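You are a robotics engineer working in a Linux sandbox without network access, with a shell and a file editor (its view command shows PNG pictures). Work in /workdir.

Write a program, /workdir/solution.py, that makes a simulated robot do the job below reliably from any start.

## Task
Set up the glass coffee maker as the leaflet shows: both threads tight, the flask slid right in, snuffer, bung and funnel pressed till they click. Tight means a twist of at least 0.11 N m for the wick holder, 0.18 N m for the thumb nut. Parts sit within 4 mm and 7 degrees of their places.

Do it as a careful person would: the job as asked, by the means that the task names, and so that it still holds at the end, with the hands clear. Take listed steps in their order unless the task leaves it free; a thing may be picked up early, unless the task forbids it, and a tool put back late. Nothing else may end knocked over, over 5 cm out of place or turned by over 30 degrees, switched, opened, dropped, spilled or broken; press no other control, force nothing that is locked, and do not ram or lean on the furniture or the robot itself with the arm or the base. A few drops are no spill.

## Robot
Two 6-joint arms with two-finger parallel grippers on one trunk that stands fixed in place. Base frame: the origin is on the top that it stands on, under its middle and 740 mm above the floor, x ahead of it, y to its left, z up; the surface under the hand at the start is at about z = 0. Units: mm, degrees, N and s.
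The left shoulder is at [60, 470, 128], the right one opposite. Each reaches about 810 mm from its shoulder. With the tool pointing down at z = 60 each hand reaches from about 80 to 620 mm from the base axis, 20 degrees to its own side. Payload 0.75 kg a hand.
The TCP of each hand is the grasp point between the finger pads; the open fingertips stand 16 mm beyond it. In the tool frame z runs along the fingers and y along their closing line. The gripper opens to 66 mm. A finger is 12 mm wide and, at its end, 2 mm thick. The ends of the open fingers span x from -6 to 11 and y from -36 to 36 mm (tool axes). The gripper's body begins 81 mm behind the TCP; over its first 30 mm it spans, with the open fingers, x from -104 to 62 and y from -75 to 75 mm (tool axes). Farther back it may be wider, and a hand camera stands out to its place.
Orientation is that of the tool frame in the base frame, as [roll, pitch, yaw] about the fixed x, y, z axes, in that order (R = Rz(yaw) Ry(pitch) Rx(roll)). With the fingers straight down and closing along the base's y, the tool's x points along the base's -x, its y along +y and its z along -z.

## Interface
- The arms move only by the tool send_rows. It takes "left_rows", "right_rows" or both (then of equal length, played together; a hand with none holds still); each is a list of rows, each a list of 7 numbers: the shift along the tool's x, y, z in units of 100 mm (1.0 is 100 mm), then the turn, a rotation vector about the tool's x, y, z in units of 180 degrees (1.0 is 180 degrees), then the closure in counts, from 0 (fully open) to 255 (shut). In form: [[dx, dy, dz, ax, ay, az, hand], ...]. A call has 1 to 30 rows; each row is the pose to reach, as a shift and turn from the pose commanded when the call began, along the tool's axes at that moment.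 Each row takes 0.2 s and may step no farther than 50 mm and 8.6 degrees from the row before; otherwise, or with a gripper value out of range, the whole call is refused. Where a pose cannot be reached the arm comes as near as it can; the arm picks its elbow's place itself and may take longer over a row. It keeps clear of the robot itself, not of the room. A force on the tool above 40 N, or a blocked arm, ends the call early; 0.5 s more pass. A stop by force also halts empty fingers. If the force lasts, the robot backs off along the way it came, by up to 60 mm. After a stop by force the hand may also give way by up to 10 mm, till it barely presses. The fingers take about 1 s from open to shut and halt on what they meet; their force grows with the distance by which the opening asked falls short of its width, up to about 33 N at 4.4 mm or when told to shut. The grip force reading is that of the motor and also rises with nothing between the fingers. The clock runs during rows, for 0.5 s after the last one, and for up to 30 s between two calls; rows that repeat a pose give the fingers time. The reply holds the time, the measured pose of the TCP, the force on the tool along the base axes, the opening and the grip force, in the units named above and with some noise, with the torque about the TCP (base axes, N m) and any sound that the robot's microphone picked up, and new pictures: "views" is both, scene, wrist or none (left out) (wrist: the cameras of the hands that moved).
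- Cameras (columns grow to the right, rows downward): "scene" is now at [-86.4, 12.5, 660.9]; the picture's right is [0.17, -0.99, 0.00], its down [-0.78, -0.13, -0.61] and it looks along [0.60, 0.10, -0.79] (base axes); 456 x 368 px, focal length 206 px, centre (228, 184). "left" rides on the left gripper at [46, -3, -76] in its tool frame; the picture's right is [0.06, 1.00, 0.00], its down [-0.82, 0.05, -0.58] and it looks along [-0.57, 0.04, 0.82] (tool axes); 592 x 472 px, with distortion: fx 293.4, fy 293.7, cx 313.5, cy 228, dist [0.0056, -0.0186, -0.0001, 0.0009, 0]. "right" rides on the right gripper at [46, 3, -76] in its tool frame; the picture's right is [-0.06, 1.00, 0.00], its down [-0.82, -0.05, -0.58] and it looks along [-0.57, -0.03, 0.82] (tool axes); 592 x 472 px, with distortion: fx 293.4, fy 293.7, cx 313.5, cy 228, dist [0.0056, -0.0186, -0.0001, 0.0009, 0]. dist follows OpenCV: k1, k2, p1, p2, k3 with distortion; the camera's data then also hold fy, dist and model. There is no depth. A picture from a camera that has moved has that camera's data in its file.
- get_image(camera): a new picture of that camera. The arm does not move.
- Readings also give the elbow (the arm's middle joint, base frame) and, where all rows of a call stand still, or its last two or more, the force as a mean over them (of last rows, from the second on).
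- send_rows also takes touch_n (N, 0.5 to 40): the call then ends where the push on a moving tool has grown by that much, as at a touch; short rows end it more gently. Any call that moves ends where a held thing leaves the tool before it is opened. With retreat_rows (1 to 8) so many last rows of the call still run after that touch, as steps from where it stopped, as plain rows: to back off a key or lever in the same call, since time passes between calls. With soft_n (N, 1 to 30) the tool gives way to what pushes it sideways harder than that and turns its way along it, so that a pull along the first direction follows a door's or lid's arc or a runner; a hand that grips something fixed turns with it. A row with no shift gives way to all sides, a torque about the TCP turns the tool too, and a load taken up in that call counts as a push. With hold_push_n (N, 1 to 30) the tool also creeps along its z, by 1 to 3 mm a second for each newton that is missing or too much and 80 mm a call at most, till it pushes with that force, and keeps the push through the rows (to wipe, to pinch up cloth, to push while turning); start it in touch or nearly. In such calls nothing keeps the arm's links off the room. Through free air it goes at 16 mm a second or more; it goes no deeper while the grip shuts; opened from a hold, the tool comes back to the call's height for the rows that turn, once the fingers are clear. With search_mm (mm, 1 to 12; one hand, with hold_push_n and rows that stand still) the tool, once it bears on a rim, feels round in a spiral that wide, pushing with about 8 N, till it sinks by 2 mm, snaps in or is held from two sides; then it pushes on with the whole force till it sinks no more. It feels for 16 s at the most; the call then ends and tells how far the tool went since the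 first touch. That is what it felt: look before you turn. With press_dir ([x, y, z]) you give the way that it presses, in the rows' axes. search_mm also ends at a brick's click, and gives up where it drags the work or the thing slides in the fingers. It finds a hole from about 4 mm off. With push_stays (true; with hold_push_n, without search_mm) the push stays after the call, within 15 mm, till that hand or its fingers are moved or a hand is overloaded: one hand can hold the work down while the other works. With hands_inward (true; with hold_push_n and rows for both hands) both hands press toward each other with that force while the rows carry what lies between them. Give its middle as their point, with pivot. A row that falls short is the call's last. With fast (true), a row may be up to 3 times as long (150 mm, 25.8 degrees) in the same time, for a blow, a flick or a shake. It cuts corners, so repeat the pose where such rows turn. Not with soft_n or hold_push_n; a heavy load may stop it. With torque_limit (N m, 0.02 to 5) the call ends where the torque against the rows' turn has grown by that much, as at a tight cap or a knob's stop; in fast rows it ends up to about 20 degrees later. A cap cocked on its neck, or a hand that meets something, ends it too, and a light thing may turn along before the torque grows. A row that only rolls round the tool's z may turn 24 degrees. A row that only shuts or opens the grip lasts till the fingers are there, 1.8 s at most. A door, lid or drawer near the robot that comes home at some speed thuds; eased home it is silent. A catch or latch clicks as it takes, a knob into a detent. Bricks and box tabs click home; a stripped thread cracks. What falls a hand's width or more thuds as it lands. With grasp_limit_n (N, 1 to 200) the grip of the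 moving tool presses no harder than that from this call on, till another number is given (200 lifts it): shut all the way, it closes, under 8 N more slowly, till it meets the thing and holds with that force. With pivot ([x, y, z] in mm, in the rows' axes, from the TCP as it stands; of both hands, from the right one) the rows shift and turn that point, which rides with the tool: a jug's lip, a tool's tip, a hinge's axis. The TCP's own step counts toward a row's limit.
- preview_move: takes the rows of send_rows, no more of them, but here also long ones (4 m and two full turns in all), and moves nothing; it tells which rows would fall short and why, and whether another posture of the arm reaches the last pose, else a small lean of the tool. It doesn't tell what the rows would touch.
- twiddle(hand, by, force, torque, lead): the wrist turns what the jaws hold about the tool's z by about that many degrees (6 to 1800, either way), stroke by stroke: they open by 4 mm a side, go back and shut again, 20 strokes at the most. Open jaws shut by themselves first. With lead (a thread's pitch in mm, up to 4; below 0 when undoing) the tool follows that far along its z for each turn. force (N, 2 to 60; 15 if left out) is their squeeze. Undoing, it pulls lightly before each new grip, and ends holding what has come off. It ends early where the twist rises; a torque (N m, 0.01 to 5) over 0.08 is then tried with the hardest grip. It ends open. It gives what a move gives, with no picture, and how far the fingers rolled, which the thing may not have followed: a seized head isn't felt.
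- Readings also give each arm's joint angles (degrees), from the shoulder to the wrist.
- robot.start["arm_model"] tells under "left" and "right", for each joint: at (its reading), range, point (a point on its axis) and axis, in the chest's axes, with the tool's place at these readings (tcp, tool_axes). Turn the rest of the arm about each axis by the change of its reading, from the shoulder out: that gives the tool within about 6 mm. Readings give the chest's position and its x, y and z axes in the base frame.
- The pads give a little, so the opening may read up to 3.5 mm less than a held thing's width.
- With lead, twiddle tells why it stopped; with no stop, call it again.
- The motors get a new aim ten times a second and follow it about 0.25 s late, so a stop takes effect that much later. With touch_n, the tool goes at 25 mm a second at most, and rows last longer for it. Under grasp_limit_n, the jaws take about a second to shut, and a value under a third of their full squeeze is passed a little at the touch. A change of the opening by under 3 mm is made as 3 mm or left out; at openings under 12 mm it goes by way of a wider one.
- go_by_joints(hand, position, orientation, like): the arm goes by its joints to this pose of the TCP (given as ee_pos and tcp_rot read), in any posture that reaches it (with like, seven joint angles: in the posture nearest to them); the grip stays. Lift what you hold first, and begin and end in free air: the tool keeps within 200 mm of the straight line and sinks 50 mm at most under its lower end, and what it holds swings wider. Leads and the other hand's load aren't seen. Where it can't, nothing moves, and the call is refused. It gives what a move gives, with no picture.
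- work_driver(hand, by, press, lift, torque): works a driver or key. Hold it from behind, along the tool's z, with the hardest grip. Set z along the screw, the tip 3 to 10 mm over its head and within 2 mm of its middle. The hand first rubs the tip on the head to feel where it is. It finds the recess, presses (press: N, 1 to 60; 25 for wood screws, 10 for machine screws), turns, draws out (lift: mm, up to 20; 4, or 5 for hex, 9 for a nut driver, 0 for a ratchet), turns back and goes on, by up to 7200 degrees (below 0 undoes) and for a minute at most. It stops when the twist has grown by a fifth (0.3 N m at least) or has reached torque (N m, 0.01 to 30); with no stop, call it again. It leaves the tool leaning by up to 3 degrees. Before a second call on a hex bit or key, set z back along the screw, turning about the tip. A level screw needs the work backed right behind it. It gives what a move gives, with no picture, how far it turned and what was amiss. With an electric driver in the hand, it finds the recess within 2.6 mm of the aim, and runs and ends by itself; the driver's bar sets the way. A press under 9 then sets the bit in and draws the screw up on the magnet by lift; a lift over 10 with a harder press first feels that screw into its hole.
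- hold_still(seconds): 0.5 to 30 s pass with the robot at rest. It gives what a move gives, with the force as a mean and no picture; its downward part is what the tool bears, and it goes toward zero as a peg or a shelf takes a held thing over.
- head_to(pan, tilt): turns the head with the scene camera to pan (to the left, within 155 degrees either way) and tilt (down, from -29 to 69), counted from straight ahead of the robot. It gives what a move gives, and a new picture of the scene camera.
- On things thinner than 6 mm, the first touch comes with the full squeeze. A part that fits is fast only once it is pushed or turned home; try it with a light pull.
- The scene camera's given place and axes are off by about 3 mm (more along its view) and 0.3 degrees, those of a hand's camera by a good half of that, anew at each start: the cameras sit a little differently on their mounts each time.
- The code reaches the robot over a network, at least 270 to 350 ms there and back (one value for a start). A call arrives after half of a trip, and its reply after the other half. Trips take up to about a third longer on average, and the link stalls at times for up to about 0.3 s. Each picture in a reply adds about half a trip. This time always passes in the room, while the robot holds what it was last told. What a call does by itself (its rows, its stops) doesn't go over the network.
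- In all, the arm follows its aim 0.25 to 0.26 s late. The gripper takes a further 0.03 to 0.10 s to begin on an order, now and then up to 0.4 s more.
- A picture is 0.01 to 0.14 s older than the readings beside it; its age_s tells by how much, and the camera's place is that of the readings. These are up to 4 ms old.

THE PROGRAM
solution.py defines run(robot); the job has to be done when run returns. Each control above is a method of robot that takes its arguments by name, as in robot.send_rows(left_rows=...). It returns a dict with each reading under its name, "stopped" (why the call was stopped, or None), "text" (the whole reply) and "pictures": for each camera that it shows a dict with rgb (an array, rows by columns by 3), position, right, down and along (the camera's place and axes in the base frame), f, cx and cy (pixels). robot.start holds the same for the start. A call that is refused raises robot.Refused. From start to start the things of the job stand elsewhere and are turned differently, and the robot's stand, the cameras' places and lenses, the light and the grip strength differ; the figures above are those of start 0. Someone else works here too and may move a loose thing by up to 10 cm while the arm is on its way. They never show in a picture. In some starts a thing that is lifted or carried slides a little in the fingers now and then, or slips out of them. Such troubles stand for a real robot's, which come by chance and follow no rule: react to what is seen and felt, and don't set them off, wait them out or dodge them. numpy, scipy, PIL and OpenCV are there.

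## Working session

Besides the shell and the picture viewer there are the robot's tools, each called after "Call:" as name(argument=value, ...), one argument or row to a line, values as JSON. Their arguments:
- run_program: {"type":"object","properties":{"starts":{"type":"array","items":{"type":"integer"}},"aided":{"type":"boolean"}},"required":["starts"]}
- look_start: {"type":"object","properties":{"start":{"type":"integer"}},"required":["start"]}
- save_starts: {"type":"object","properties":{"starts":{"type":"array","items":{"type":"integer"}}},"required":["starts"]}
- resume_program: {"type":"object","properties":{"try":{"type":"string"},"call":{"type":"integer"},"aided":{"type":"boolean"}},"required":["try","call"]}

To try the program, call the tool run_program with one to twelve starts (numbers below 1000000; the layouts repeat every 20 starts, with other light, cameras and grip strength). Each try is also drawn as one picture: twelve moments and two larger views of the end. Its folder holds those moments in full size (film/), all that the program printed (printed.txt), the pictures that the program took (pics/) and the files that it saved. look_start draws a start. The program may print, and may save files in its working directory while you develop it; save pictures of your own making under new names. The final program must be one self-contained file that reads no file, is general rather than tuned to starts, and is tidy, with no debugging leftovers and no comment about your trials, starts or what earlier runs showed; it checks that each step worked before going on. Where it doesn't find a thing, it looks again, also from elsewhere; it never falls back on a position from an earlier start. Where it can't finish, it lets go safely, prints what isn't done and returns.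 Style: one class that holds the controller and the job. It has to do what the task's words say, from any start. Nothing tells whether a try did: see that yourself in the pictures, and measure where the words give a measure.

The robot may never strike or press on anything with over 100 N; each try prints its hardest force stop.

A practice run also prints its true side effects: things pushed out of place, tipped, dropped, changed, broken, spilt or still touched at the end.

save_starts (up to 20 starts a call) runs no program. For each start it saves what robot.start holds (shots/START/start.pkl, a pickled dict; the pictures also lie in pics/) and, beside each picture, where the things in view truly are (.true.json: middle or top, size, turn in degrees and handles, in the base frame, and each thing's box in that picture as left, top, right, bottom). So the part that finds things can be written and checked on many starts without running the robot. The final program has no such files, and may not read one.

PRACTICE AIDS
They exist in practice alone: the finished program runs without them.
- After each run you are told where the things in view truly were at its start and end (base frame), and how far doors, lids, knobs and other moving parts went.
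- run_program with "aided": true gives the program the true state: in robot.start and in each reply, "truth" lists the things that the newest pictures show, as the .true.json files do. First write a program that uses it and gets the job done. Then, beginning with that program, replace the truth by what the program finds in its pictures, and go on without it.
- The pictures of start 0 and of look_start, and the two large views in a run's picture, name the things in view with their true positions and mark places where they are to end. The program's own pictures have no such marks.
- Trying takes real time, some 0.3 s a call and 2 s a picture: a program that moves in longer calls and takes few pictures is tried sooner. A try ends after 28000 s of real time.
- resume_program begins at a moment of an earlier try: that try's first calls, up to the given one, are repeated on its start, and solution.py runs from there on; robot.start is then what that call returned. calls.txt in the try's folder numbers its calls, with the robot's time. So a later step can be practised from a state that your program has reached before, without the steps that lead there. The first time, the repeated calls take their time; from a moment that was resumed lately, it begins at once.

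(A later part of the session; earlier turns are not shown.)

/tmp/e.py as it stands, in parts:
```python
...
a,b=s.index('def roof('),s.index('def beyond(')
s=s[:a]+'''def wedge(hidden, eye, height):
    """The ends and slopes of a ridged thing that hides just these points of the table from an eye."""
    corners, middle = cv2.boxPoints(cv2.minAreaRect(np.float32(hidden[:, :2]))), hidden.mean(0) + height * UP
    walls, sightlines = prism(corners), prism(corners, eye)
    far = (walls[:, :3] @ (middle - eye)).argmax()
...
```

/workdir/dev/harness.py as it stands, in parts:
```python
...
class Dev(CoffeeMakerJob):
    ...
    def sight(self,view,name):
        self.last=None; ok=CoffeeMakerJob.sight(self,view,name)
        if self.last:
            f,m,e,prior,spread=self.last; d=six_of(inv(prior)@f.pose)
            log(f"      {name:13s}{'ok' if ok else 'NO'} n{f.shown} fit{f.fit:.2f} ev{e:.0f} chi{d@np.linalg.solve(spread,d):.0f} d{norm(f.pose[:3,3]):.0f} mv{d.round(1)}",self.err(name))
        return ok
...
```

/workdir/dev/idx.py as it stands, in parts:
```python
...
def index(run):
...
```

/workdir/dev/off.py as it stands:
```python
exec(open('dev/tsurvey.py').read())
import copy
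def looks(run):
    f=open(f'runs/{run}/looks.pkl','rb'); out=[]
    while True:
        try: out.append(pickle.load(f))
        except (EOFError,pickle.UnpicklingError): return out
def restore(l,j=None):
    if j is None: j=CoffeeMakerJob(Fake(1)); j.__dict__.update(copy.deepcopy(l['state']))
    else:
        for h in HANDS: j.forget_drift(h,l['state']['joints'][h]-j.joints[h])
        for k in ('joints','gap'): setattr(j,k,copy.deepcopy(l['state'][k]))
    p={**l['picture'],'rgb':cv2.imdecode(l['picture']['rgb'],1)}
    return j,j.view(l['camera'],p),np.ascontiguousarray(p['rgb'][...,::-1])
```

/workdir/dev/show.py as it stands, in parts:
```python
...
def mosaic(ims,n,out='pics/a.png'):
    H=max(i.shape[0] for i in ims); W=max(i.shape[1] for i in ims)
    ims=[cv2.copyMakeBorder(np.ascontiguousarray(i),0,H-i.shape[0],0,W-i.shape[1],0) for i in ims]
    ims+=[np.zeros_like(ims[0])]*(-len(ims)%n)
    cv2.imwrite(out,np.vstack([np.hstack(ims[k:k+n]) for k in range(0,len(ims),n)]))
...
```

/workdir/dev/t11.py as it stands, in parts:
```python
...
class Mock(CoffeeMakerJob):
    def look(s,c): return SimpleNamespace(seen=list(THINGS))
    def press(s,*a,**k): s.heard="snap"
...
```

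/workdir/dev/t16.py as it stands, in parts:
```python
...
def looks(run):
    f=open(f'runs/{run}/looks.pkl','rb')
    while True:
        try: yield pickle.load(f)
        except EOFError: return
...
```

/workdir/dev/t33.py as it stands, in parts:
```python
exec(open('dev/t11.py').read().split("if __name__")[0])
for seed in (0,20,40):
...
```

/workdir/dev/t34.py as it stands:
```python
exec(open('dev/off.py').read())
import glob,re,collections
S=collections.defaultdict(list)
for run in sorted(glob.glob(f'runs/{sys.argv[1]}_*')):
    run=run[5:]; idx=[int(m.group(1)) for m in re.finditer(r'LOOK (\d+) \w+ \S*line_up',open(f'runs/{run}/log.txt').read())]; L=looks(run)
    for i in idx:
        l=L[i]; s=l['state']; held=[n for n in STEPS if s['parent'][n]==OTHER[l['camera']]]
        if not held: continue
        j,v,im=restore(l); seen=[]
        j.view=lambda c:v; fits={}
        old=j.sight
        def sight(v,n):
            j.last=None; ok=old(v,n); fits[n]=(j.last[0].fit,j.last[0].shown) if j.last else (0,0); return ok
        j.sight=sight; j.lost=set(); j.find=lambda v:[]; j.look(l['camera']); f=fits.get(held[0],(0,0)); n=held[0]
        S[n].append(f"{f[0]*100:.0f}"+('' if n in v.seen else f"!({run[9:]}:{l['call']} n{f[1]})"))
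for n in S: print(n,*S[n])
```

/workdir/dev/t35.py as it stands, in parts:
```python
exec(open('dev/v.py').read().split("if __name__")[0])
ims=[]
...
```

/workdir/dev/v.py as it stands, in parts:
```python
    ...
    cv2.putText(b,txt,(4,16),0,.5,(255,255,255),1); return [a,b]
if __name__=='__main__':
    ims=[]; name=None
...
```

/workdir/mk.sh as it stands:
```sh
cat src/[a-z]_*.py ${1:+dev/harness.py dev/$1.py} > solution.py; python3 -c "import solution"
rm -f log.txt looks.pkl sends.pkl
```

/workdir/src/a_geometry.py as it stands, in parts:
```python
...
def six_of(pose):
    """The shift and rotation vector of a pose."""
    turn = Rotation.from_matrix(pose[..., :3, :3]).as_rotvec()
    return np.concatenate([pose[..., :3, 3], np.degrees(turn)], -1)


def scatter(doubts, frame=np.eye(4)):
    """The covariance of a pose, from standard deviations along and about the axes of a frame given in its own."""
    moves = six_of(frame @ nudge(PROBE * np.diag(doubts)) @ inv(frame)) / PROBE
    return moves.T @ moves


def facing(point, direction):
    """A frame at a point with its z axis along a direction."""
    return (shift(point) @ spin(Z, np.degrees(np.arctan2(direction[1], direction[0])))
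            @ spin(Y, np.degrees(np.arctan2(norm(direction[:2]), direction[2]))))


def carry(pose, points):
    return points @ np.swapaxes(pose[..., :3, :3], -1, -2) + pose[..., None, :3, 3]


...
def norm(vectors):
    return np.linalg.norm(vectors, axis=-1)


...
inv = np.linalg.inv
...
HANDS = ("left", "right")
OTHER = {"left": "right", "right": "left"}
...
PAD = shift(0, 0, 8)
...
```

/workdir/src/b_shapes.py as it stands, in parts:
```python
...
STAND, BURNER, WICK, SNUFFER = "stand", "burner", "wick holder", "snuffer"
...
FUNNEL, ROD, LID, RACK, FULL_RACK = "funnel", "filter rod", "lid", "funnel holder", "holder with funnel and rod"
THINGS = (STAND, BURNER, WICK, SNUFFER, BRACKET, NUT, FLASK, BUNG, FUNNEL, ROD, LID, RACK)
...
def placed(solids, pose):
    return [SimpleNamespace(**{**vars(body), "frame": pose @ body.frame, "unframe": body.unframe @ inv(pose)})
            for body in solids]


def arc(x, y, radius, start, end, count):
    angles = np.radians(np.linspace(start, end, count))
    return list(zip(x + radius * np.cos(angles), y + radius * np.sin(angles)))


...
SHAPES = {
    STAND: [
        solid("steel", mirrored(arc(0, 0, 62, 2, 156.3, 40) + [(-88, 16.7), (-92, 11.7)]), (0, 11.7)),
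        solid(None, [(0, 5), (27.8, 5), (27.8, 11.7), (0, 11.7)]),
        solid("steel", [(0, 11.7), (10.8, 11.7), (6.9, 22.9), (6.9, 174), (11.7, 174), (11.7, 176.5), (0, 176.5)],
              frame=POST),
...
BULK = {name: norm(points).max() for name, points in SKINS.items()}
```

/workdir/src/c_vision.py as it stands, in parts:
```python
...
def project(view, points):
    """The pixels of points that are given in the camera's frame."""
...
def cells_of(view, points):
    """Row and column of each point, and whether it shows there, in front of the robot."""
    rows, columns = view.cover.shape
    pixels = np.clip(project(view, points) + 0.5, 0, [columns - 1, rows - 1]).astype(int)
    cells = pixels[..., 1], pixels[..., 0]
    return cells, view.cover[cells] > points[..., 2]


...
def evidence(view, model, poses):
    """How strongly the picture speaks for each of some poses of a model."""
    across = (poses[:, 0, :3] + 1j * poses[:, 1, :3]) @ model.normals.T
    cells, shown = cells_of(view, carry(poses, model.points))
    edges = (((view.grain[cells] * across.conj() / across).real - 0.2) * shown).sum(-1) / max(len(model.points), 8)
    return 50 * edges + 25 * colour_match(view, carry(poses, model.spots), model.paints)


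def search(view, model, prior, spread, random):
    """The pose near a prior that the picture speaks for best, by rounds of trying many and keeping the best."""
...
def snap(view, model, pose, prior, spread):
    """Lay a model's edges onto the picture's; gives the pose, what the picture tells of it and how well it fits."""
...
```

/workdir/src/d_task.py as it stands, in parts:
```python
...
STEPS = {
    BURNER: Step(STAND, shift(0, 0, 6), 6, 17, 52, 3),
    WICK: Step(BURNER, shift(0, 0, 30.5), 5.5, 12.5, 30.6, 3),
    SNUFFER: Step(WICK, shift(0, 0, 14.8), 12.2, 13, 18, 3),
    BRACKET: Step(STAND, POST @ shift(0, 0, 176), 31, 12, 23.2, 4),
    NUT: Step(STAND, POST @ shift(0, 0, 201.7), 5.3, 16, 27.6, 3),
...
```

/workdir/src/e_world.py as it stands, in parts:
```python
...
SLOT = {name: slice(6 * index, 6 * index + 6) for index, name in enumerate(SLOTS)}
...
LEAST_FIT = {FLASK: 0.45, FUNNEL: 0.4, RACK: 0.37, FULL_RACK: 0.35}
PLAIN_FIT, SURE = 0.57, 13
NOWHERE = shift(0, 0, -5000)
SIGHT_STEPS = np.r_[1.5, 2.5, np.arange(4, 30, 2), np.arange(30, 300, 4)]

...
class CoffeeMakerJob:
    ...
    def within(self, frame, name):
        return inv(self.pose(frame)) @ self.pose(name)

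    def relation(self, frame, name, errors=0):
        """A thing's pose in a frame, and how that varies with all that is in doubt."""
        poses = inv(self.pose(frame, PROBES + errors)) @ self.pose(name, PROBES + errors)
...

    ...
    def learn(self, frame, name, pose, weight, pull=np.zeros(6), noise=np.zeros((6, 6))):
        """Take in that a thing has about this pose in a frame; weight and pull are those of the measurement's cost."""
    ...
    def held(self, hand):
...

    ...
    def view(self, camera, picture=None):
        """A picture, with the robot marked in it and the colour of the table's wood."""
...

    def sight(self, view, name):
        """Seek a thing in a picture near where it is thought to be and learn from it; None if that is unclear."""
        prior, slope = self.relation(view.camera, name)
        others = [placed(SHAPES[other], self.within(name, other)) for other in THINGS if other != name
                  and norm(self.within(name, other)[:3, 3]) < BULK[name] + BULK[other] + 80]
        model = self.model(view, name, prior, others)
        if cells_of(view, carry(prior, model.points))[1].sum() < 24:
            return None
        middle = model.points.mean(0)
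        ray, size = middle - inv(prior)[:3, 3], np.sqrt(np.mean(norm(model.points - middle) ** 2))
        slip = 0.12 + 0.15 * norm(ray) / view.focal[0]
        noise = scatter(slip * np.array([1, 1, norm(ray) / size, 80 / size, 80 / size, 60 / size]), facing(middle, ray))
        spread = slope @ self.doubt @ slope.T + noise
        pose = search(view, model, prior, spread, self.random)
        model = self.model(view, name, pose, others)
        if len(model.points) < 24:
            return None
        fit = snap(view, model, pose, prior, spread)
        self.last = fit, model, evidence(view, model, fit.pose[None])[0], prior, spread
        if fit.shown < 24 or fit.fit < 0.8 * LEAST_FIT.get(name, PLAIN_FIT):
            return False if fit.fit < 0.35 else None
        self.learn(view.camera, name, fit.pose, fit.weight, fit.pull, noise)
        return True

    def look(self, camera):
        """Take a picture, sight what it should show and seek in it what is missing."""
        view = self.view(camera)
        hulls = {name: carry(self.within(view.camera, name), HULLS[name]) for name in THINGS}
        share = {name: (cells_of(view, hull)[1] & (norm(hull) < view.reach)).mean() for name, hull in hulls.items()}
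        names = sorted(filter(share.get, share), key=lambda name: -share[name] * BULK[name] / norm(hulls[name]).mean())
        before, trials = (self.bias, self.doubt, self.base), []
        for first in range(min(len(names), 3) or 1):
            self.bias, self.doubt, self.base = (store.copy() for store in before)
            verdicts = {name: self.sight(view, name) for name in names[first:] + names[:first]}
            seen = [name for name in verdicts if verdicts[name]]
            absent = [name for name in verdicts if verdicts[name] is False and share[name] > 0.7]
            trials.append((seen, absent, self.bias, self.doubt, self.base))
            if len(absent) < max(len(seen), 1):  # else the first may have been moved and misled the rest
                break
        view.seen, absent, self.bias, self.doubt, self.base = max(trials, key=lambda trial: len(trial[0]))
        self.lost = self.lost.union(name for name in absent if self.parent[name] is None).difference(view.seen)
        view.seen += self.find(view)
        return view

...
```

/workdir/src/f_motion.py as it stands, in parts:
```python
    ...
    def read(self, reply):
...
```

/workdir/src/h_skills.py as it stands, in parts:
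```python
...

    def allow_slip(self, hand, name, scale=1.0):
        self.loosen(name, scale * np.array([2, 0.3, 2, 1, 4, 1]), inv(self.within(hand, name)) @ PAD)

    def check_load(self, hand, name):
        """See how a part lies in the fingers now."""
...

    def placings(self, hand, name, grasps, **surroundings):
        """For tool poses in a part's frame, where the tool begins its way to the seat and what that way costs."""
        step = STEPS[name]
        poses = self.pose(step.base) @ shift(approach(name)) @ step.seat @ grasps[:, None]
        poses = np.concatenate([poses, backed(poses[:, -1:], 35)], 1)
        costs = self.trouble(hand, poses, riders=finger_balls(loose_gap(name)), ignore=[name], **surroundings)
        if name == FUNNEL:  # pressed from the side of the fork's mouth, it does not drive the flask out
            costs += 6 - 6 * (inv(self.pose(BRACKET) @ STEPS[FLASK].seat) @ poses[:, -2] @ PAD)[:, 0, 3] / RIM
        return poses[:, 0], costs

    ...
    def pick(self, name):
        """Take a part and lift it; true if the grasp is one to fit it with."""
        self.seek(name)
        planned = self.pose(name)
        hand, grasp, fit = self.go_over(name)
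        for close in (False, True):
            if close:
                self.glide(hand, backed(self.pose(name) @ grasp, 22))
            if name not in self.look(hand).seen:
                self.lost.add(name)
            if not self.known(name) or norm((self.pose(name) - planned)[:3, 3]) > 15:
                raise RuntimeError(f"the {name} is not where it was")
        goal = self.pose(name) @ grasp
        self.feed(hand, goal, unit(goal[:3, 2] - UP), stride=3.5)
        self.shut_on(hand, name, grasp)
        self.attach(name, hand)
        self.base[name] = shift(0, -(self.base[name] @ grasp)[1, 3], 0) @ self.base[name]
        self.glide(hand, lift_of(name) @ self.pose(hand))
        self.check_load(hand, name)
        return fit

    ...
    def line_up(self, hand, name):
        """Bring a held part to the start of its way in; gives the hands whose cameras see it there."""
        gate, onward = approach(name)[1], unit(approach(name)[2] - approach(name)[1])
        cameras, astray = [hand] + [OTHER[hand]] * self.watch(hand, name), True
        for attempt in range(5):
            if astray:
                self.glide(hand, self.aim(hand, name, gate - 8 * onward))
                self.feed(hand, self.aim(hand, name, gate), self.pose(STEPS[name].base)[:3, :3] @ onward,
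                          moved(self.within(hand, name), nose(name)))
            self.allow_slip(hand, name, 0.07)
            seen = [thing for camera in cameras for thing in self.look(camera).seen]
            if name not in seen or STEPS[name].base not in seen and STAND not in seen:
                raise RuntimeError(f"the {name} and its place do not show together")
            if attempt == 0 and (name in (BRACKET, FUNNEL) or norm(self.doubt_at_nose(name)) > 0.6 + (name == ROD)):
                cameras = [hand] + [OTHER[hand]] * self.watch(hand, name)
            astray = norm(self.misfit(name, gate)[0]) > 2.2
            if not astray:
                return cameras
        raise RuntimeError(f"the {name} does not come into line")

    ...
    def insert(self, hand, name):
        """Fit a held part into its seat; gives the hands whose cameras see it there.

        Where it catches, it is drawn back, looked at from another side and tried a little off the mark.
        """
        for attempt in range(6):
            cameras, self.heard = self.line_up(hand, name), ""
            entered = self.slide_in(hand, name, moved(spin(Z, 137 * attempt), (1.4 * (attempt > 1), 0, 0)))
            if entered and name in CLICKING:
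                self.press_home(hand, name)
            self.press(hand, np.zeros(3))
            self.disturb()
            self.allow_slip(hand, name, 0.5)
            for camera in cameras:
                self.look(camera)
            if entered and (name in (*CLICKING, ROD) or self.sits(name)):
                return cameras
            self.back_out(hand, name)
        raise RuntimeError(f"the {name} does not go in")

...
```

View /workdir/pics/a.png

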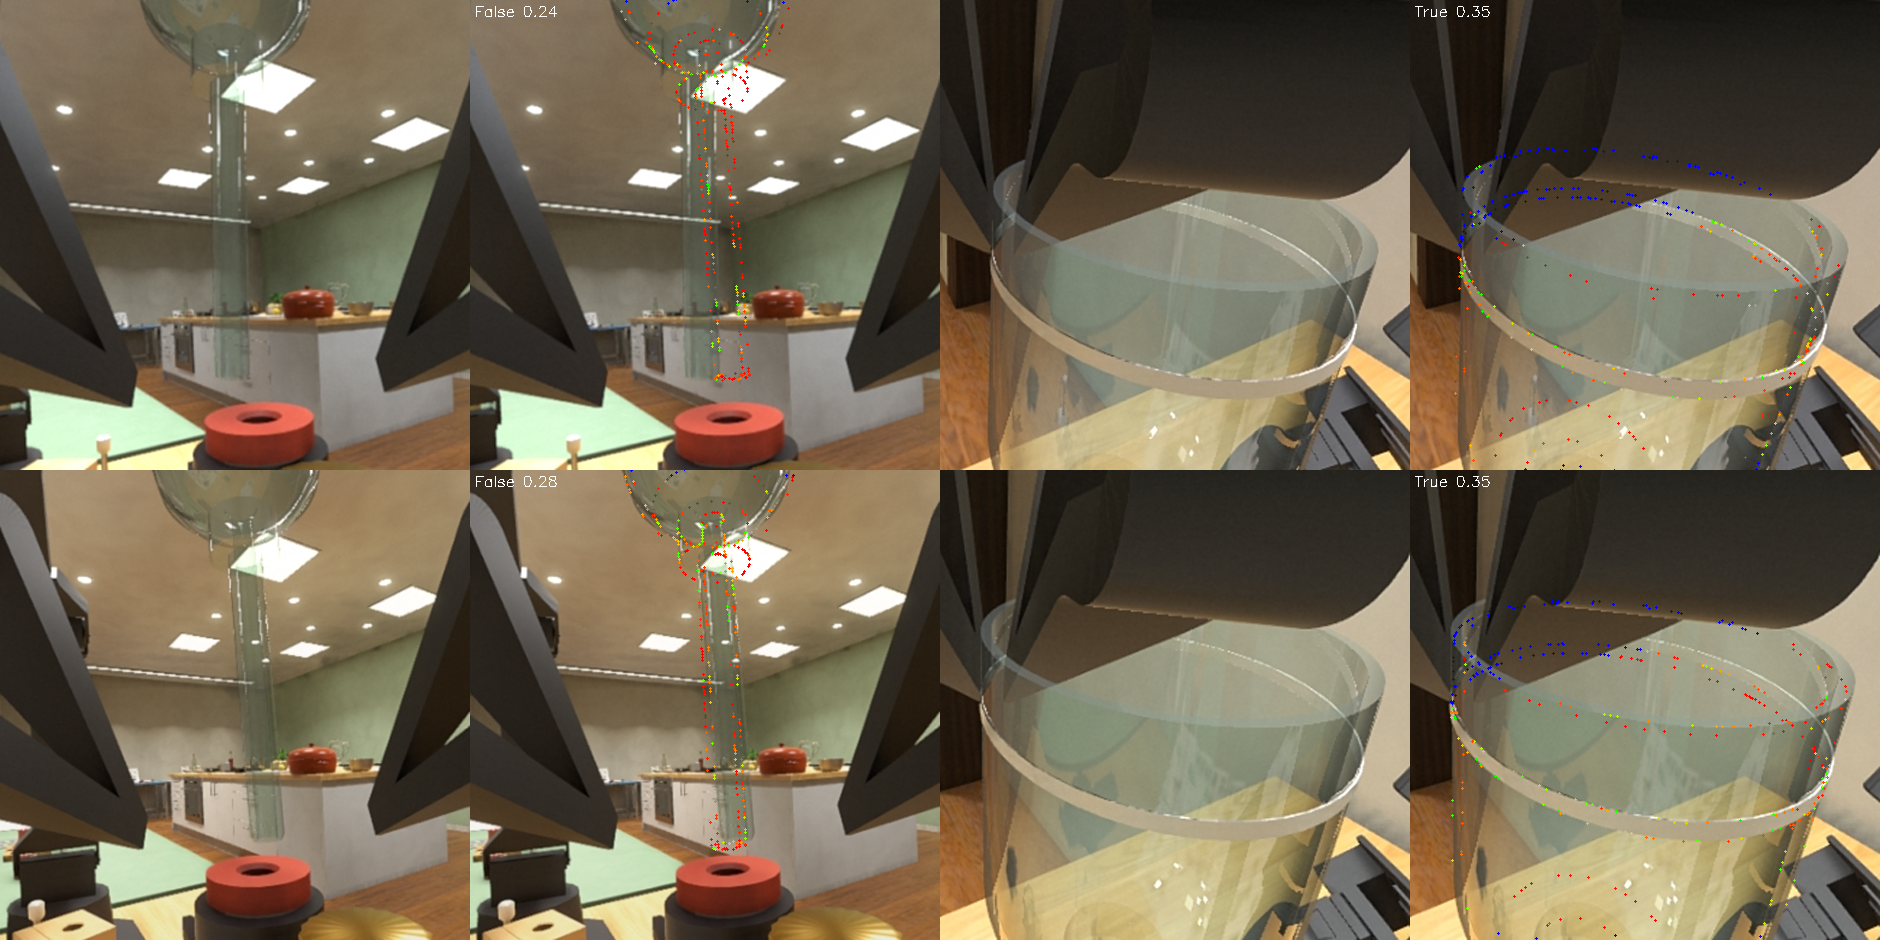

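```bash
cd /workdir; cat > dev/t36.py <<'E'
exec(open('dev/v.py').read().split("if __name__")[0])
from scipy.optimize import minimize
ims=[]
def ring(r,z): return np.array([(x,y,z) for x,y in arc(0,0,r,0,360,400)])
for s in sys.argv[1:]:
    run,n,cam=s.split(':'); L=looks(run.replace('_','_start')); l=[l for l in L if l['call']>=int(n) and l['camera'][0]==cam][0]
    j,v,im=restore(l); h=l['camera']
    p={**l['picture'],'rgb':cv2.imdecode(l['picture']['rgb'],1)}; k=3
    q={**p,'rgb':cv2.resize(p['rgb'][:471,:591],None,fx=1/k,fy=1/k,interpolation=cv2.INTER_AREA),'f':p['f']/k,'fy':p['fy']/k,'cx':(p['cx']-1)/k,'cy':(p['cy']-1)/k}
    j.allow_slip(h,FUNNEL,1); v2=j.view(h,q); ok=j.sight(v2,FUNNEL); print(s,ok,round(j.last[0].fit,2),end=' ')
    ok=j.sight(v,FUNNEL); print(ok,round(j.last[0].fit,2),six_of(inv(j.last[3])@j.last[0].pose))
    G=inv(j.base[FUNNEL]); P=(G@PAD)[:3,3]; y=G[:3,1]; print(f"   aside{P@y:.1f} z{P[2]:.1f} tilt{np.degrees(np.arccos(-G[2,2])):.1f} bank{np.degrees(np.arcsin(y[2])):.1f}")
    T=j.last[0].pose; b=cv2.resize(im,None,fx=1.6,fy=1.6)
    for r,z,c in((35,217.5,(0,0,255)),(32.8,217.5,(0,0,255)),(35.4,201.5,(255,0,0)),(35.4,204.5,(255,0,0))):
        for u in project(v,carry(T,ring(r,z))): cv2.circle(b,tuple(((u+.5)*1.6).astype(int)),1,c,-1)
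    ims.append(np.ascontiguousarray(b[::-1,::-1]))
mosaic(ims,2)
E
python3 dev/t36.py 049_5:622:l 049_9:706:l 049_6:590:l 049_11:585:l
```

```text
049_5:622:l True 0.49 True 0.37 [-1.18 -0.18 -0.11 -0.16  0.43  0.11]
   aside29.9 z209.7 tilt37.2 bank-0.5
049_9:706:l True 0.52 True 0.44 [-0.18  3.26  0.84  1.05  0.06 -0.24]
   aside39.7 z210.8 tilt37.9 bank2.0
049_6:590:l True 0.56 True 0.43 [ 0.17 -1.71 -0.52 -0.53 -0.03 -0.08]
   aside-35.1 z210.8 tilt42.9 bank-0.9
049_11:585:l True 0.54 True 0.44 [-0.21  1.25 -0.19  0.37  0.05 -0.03]
   aside33.6 z213.7 tilt39.1 bank0.4
```

View /workdir/pics/a.png

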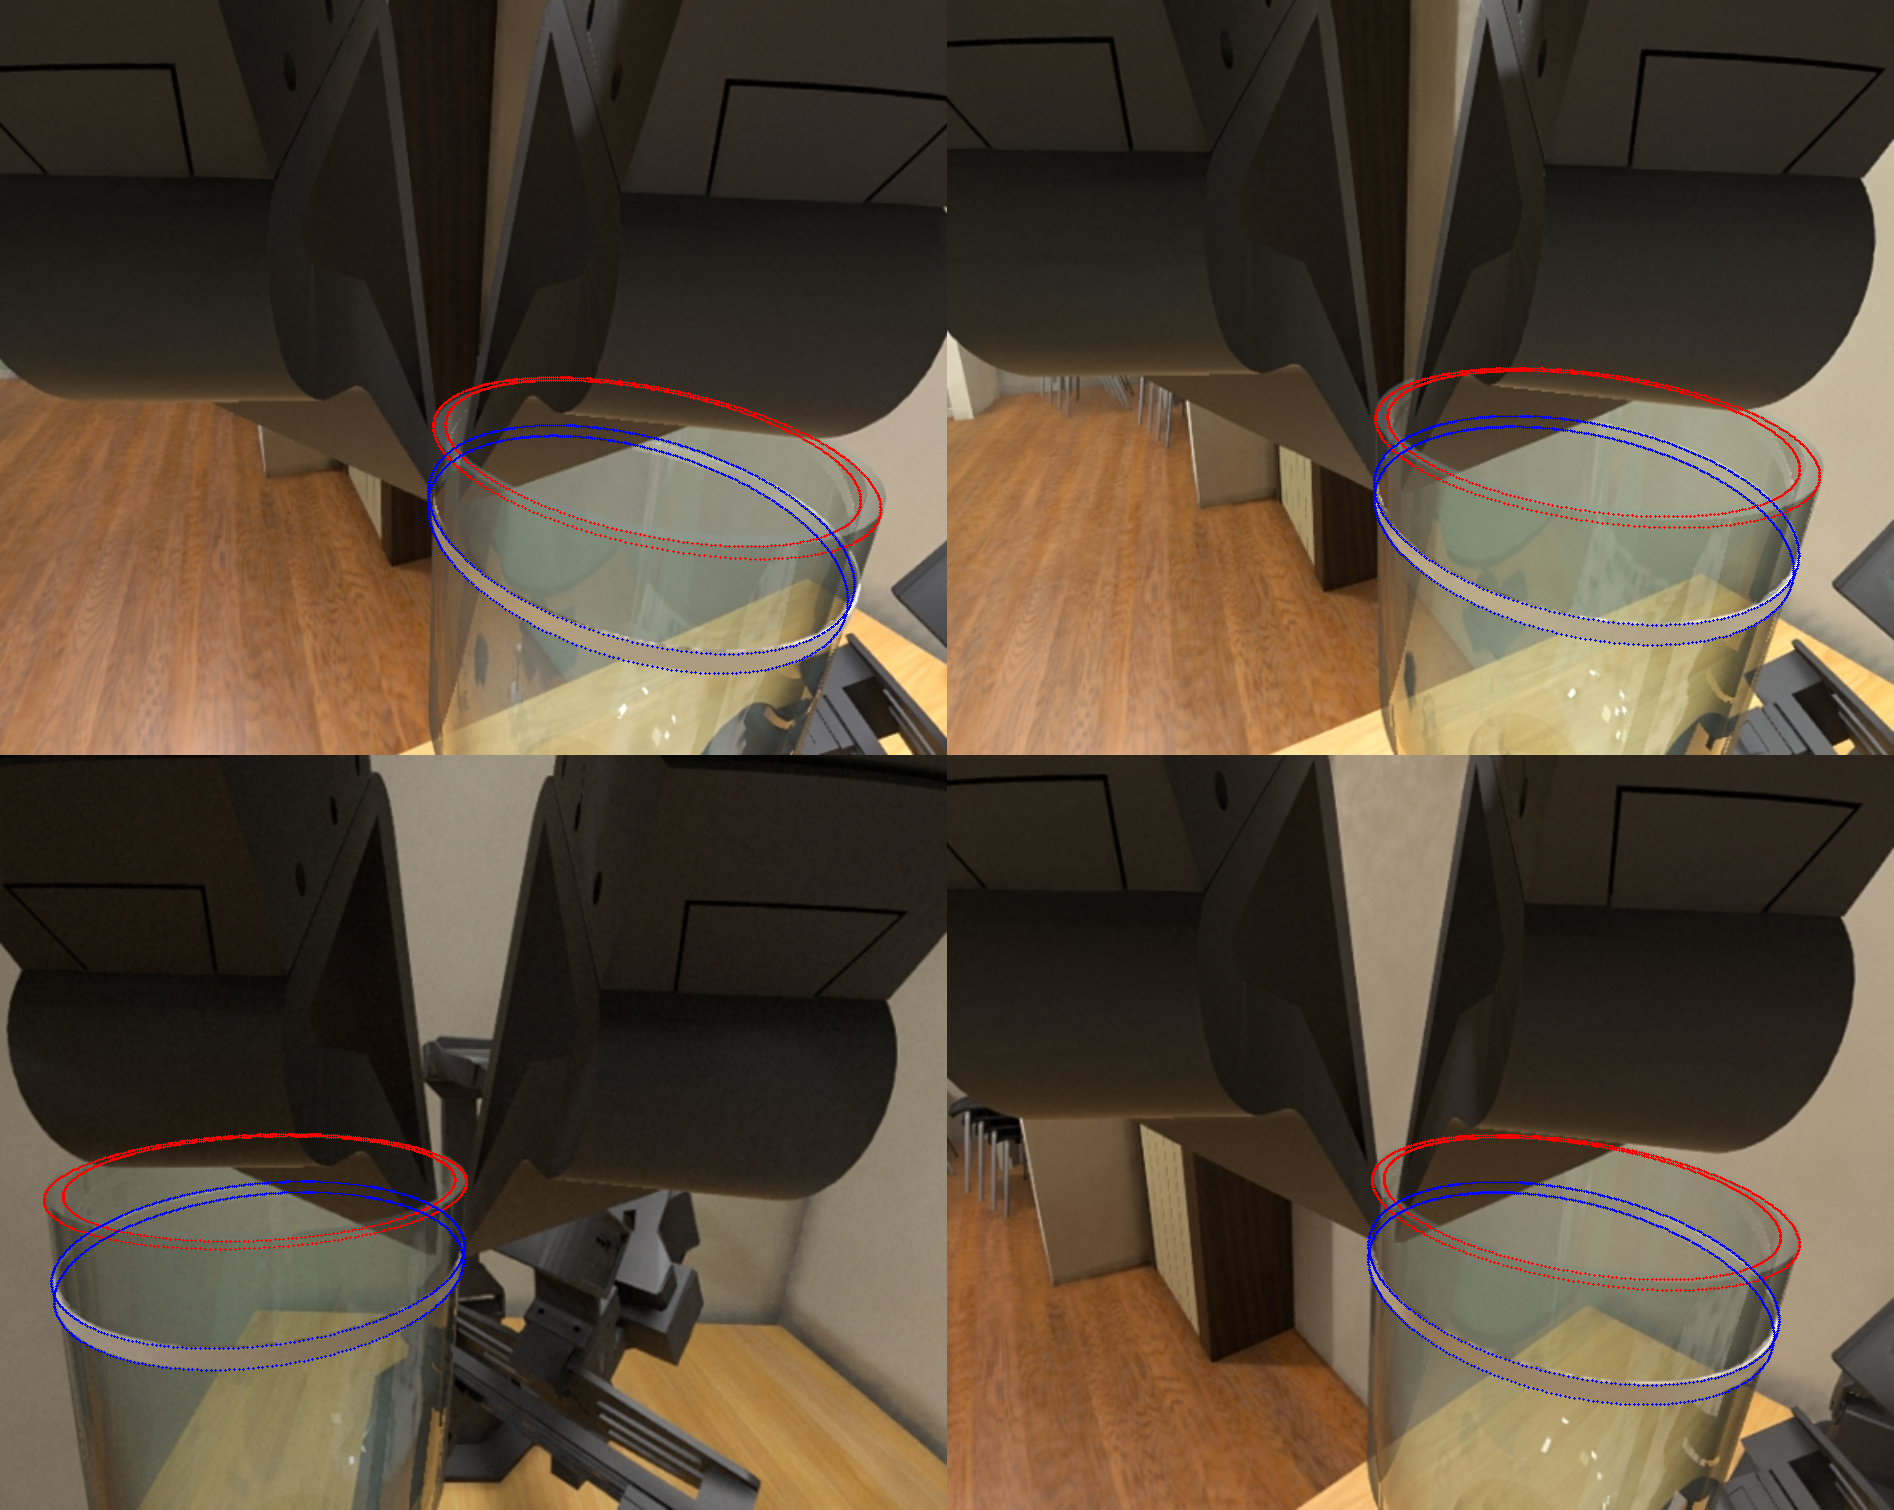

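```bash
cd /workdir; cat > /tmp/e.py <<'E'
import sys; sys.path.insert(0,'dev'); from ed import sub
s=open('src/e_world.py').read()
a,b=s.index('    def sight('),s.index('    def look(')
s=s[:a]+'''    def slip(self, name, scale):
        """The covariance of how far a held part may have slid in the fingers."""
        hand = self.parent[name]
        return scatter(scale * SLIP, inv(self.within(hand, name)) @ PAD) if hand in HANDS else 0

    def sight(self, view, name):
        """Seek a thing in a picture near where it is thought to be and learn from it; None if that is unclear.

        A held part is also sought farther off, and taken to have slid if it fits much better there.
        """
        prior, slope = self.relation(view.camera, name)
        others = [placed(SHAPES[other], self.within(name, other)) for other in THINGS if other != name
                  and norm(self.within(name, other)[:3, 3]) < BULK[name] + BULK[other] + 80]
        model = self.model(view, name, prior, others)
        if cells_of(view, carry(prior, model.points))[1].sum() < 24:
            return None
        middle = model.points.mean(0)
        ray, size = middle - inv(prior)[:3, 3], np.sqrt(np.mean(norm(model.points - middle) ** 2))
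        blur = 0.12 + 0.15 * norm(ray) / view.focal[0]
        noise = scatter(blur * np.array([1, 1, norm(ray) / size, 80 / size, 80 / size, 60 / size]), facing(middle, ray))
        best, slid = None, 0
        for scale in (0, 1, 3) if self.parent[name] in HANDS else (0,):
            spread = slope @ self.doubt @ slope.T + noise + self.slip(name, scale)
            pose = search(view, model, prior, spread, self.random)
            outline = self.model(view, name, pose, others)
            fit = snap(view, outline, pose, prior, spread) if len(outline.points) >= 24 else None
            if fit and fit.shown >= 24 and (not best or fit.fit > 1.15 * best.fit):
                best, slid = fit, scale
                self.last = fit, outline, evidence(view, outline, fit.pose[None])[0], prior, spread, scale
        if not best or best.fit < 0.8 * LEAST_FIT.get(name, PLAIN_FIT):
            return False if best and best.fit < 0.35 else None
        self.allow_slip(name, slid)
        self.learn(view.camera, name, best.pose, best.weight, best.pull, noise)
        return True

    def allow_slip(self, name, scale):
        self.doubt[SLOT[name], SLOT[name]] += self.slip(name, scale)

'''+s[b:]
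open('src/e_world.py','w').write(s)
sub('e_world','PLAIN_FIT, SURE = 0.57, 13\n','PLAIN_FIT, SURE = 0.57, 13\nSLIP = np.array([2, 0.3, 2, 1, 4, 1])\n')
sub('e_world','''        view.seen, absent, self.bias, self.doubt, self.base = max(trials, key=lambda trial: len(trial[0]))
        self.lost = self.lost.union(name for name in absent if self.parent[name] is None).difference(view.seen)
''','''        view.seen, view.absent, self.bias, self.doubt, self.base = max(trials, key=lambda trial: len(trial[0]))
        self.lost = self.lost.union(name for name in view.absent if self.parent[name] is None).difference(view.seen)
''')
s=open('src/h_skills.py').read()
a,b=s.index('    def allow_slip('),s.index('    def placings(')
s=s[:a]+'''    def check_load(self, hand, name, slip):
        """See how a part lies in the fingers now."""
        self.allow_slip(name, slip)
        if name not in self.look(hand).seen:
            raise RuntimeError(f"the {name} does not show between the fingers")

'''+s[b:]
open('src/h_skills.py','w').write(s)
sub('h_skills','''        self.check_load(hand, name)
        return fit''','''        self.check_load(hand, name, 1)
        return fit''')
sub('h_skills','self.check_load(hand, name)\n','self.check_load(hand, name, 0.5)\n')
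sub('h_skills','''            self.allow_slip(hand, name, 0.07)
            seen = [thing for camera in cameras for thing in self.look(camera).seen]
            if name not in seen or STEPS[name].base not in seen and STAND not in seen:
''','''            self.allow_slip(name, 0.07)
            views = [self.look(camera) for camera in cameras]
            seen = {thing for view in views for thing in view.seen}.difference(views[-1].absent)
            if name not in seen or seen.isdisjoint([STEPS[name].base, STAND]):
''')
sub('h_skills','self.allow_slip(hand, name, 0.5)','self.allow_slip(name, 0.5)')
sub('dev/harness.py','f,m,e,prior,spread=self.last','f,m,e,prior,spread,sl=self.last')
sub('dev/harness.py',"""mv{d.round(1)}",""","""mv{d.round(1)}"+f" SLID{sl}"*(sl>0),""")
sub('dev/t34.py',"""(j.last[0].fit,j.last[0].shown) if j.last else (0,0)""","""(j.last[0].fit,j.last[0].shown,j.last[5]) if j.last else (0,0,0)""")
sub('dev/t34.py',"""f=fits.get(held[0],(0,0))""","""f=fits.get(held[0],(0,0,0))""")
sub('dev/t34.py',"""S[n].append(f"{f[0]*100:.0f}"+""","""S[n].append(f"{f[0]*100:.0f}"+f"s{f[2]}"*(f[2]>0)+""")
sub('dev/t34.py',"""s['parent'][n]==OTHER[l['camera']]]""","""s['parent'][n]==(l['camera'] if len(sys.argv)>2 else OTHER[l['camera']])]""")
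sub('dev/t11.py','SimpleNamespace(seen=list(THINGS))','SimpleNamespace(seen=list(THINGS),absent=[])')
E
python3 /tmp/e.py; sh mk.sh; (python3 dev/t34.py 049 own > /tmp/a.txt &); time python3 dev/t34.py 049; sleep 20; echo; cat /tmp/a.txt
```

```text
burner 69 66 63 67 69 66 61 61 70 65 57 67 69 77 68 67 66 66 67 71 56 70 61 61 69 75
wick holder 84 88 78 91 63 73 79 87 82 86 92 85 81 82 75 91 74 78 72 75 67 73 66 75 71
snuffer 87 0!(1:222 n0) 66 75s3 78s3 67 0!(14:226 n0) 0!(14:232 n0) 94 97s3 0!(17:196 n0) 0!(17:201 n0) 74 68 84 92 78 77 74 68 0!(8:189 n0) 0!(8:196 n0) 76 71
bracket 72s3 68 70 72 63 63 67 65 71 55 56 59 84 77 68 68 68 60 66 67 67 66 65 67 67 65 70 66 68 66 65 59 69 62 55 59 72 70 66
thumb nut 73 68 68 77 63s3 68s1 73 73 82 63 65 63 66 75 77 80 76 79 67 69 76 70 83
flask 57 60 55 58 46 48 56 54 54 55 58 63 53 53 56 54 54 62 55 59
bung 68 75 65 65 72 79 80 74 76 66 66 68 70 76 73 72 76 65 77 73 69
funnel 52 51 49 52 53 55 52 55 54 55s1 48s1 53s1 59s3 52 46s1 51s1 54 51 51 58 46s1 45s1 43s1 42s1 44s1 47s1 58s1 55 59 50 53 58s1 50 55 52 51 44 43 43 45s1 51s1 53s1 46s1 44s1 43s1 59s1 49 44s1
filter rod 63 57 68 61 63 69 53 55 58 58 53 54 61 57 59 59 65 69
lid 67 76 53 67 65 82 65 77 59 70 68 64 76 62 66 59 74 59 79 63 69

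burner 62 58 63 59 58 60 60 63 53 59 63 60 58 56
wick holder 62 66 62 63 66 65 62 65 61 56 60 61 62
snuffer 92 89 86 84 88 91 88 89 86 80 94 91
bracket 64 65 62 61 65 62 66 64 59 63 60 59 61 65 62
thumb nut 63 61 47 64 68 69 60 61 67 68 64 68
flask 61 61 61 58 60 58 61 61 60 60
bung 74 60 62 64 63 62 74 74 67 67 60
funnel 45 48 46 48s3 42 41 48s1 43 50s1 42s1 44 47 43 40 48 53s3 40 41 42 39 40s3 50s1
filter rod 63 61 62 62 61 60 63 60 61
lid 84 83 97 84 77 82 81 83 81 81 83
real	6m23.706s
user	8m22.170s
sys	0m1.249s
```

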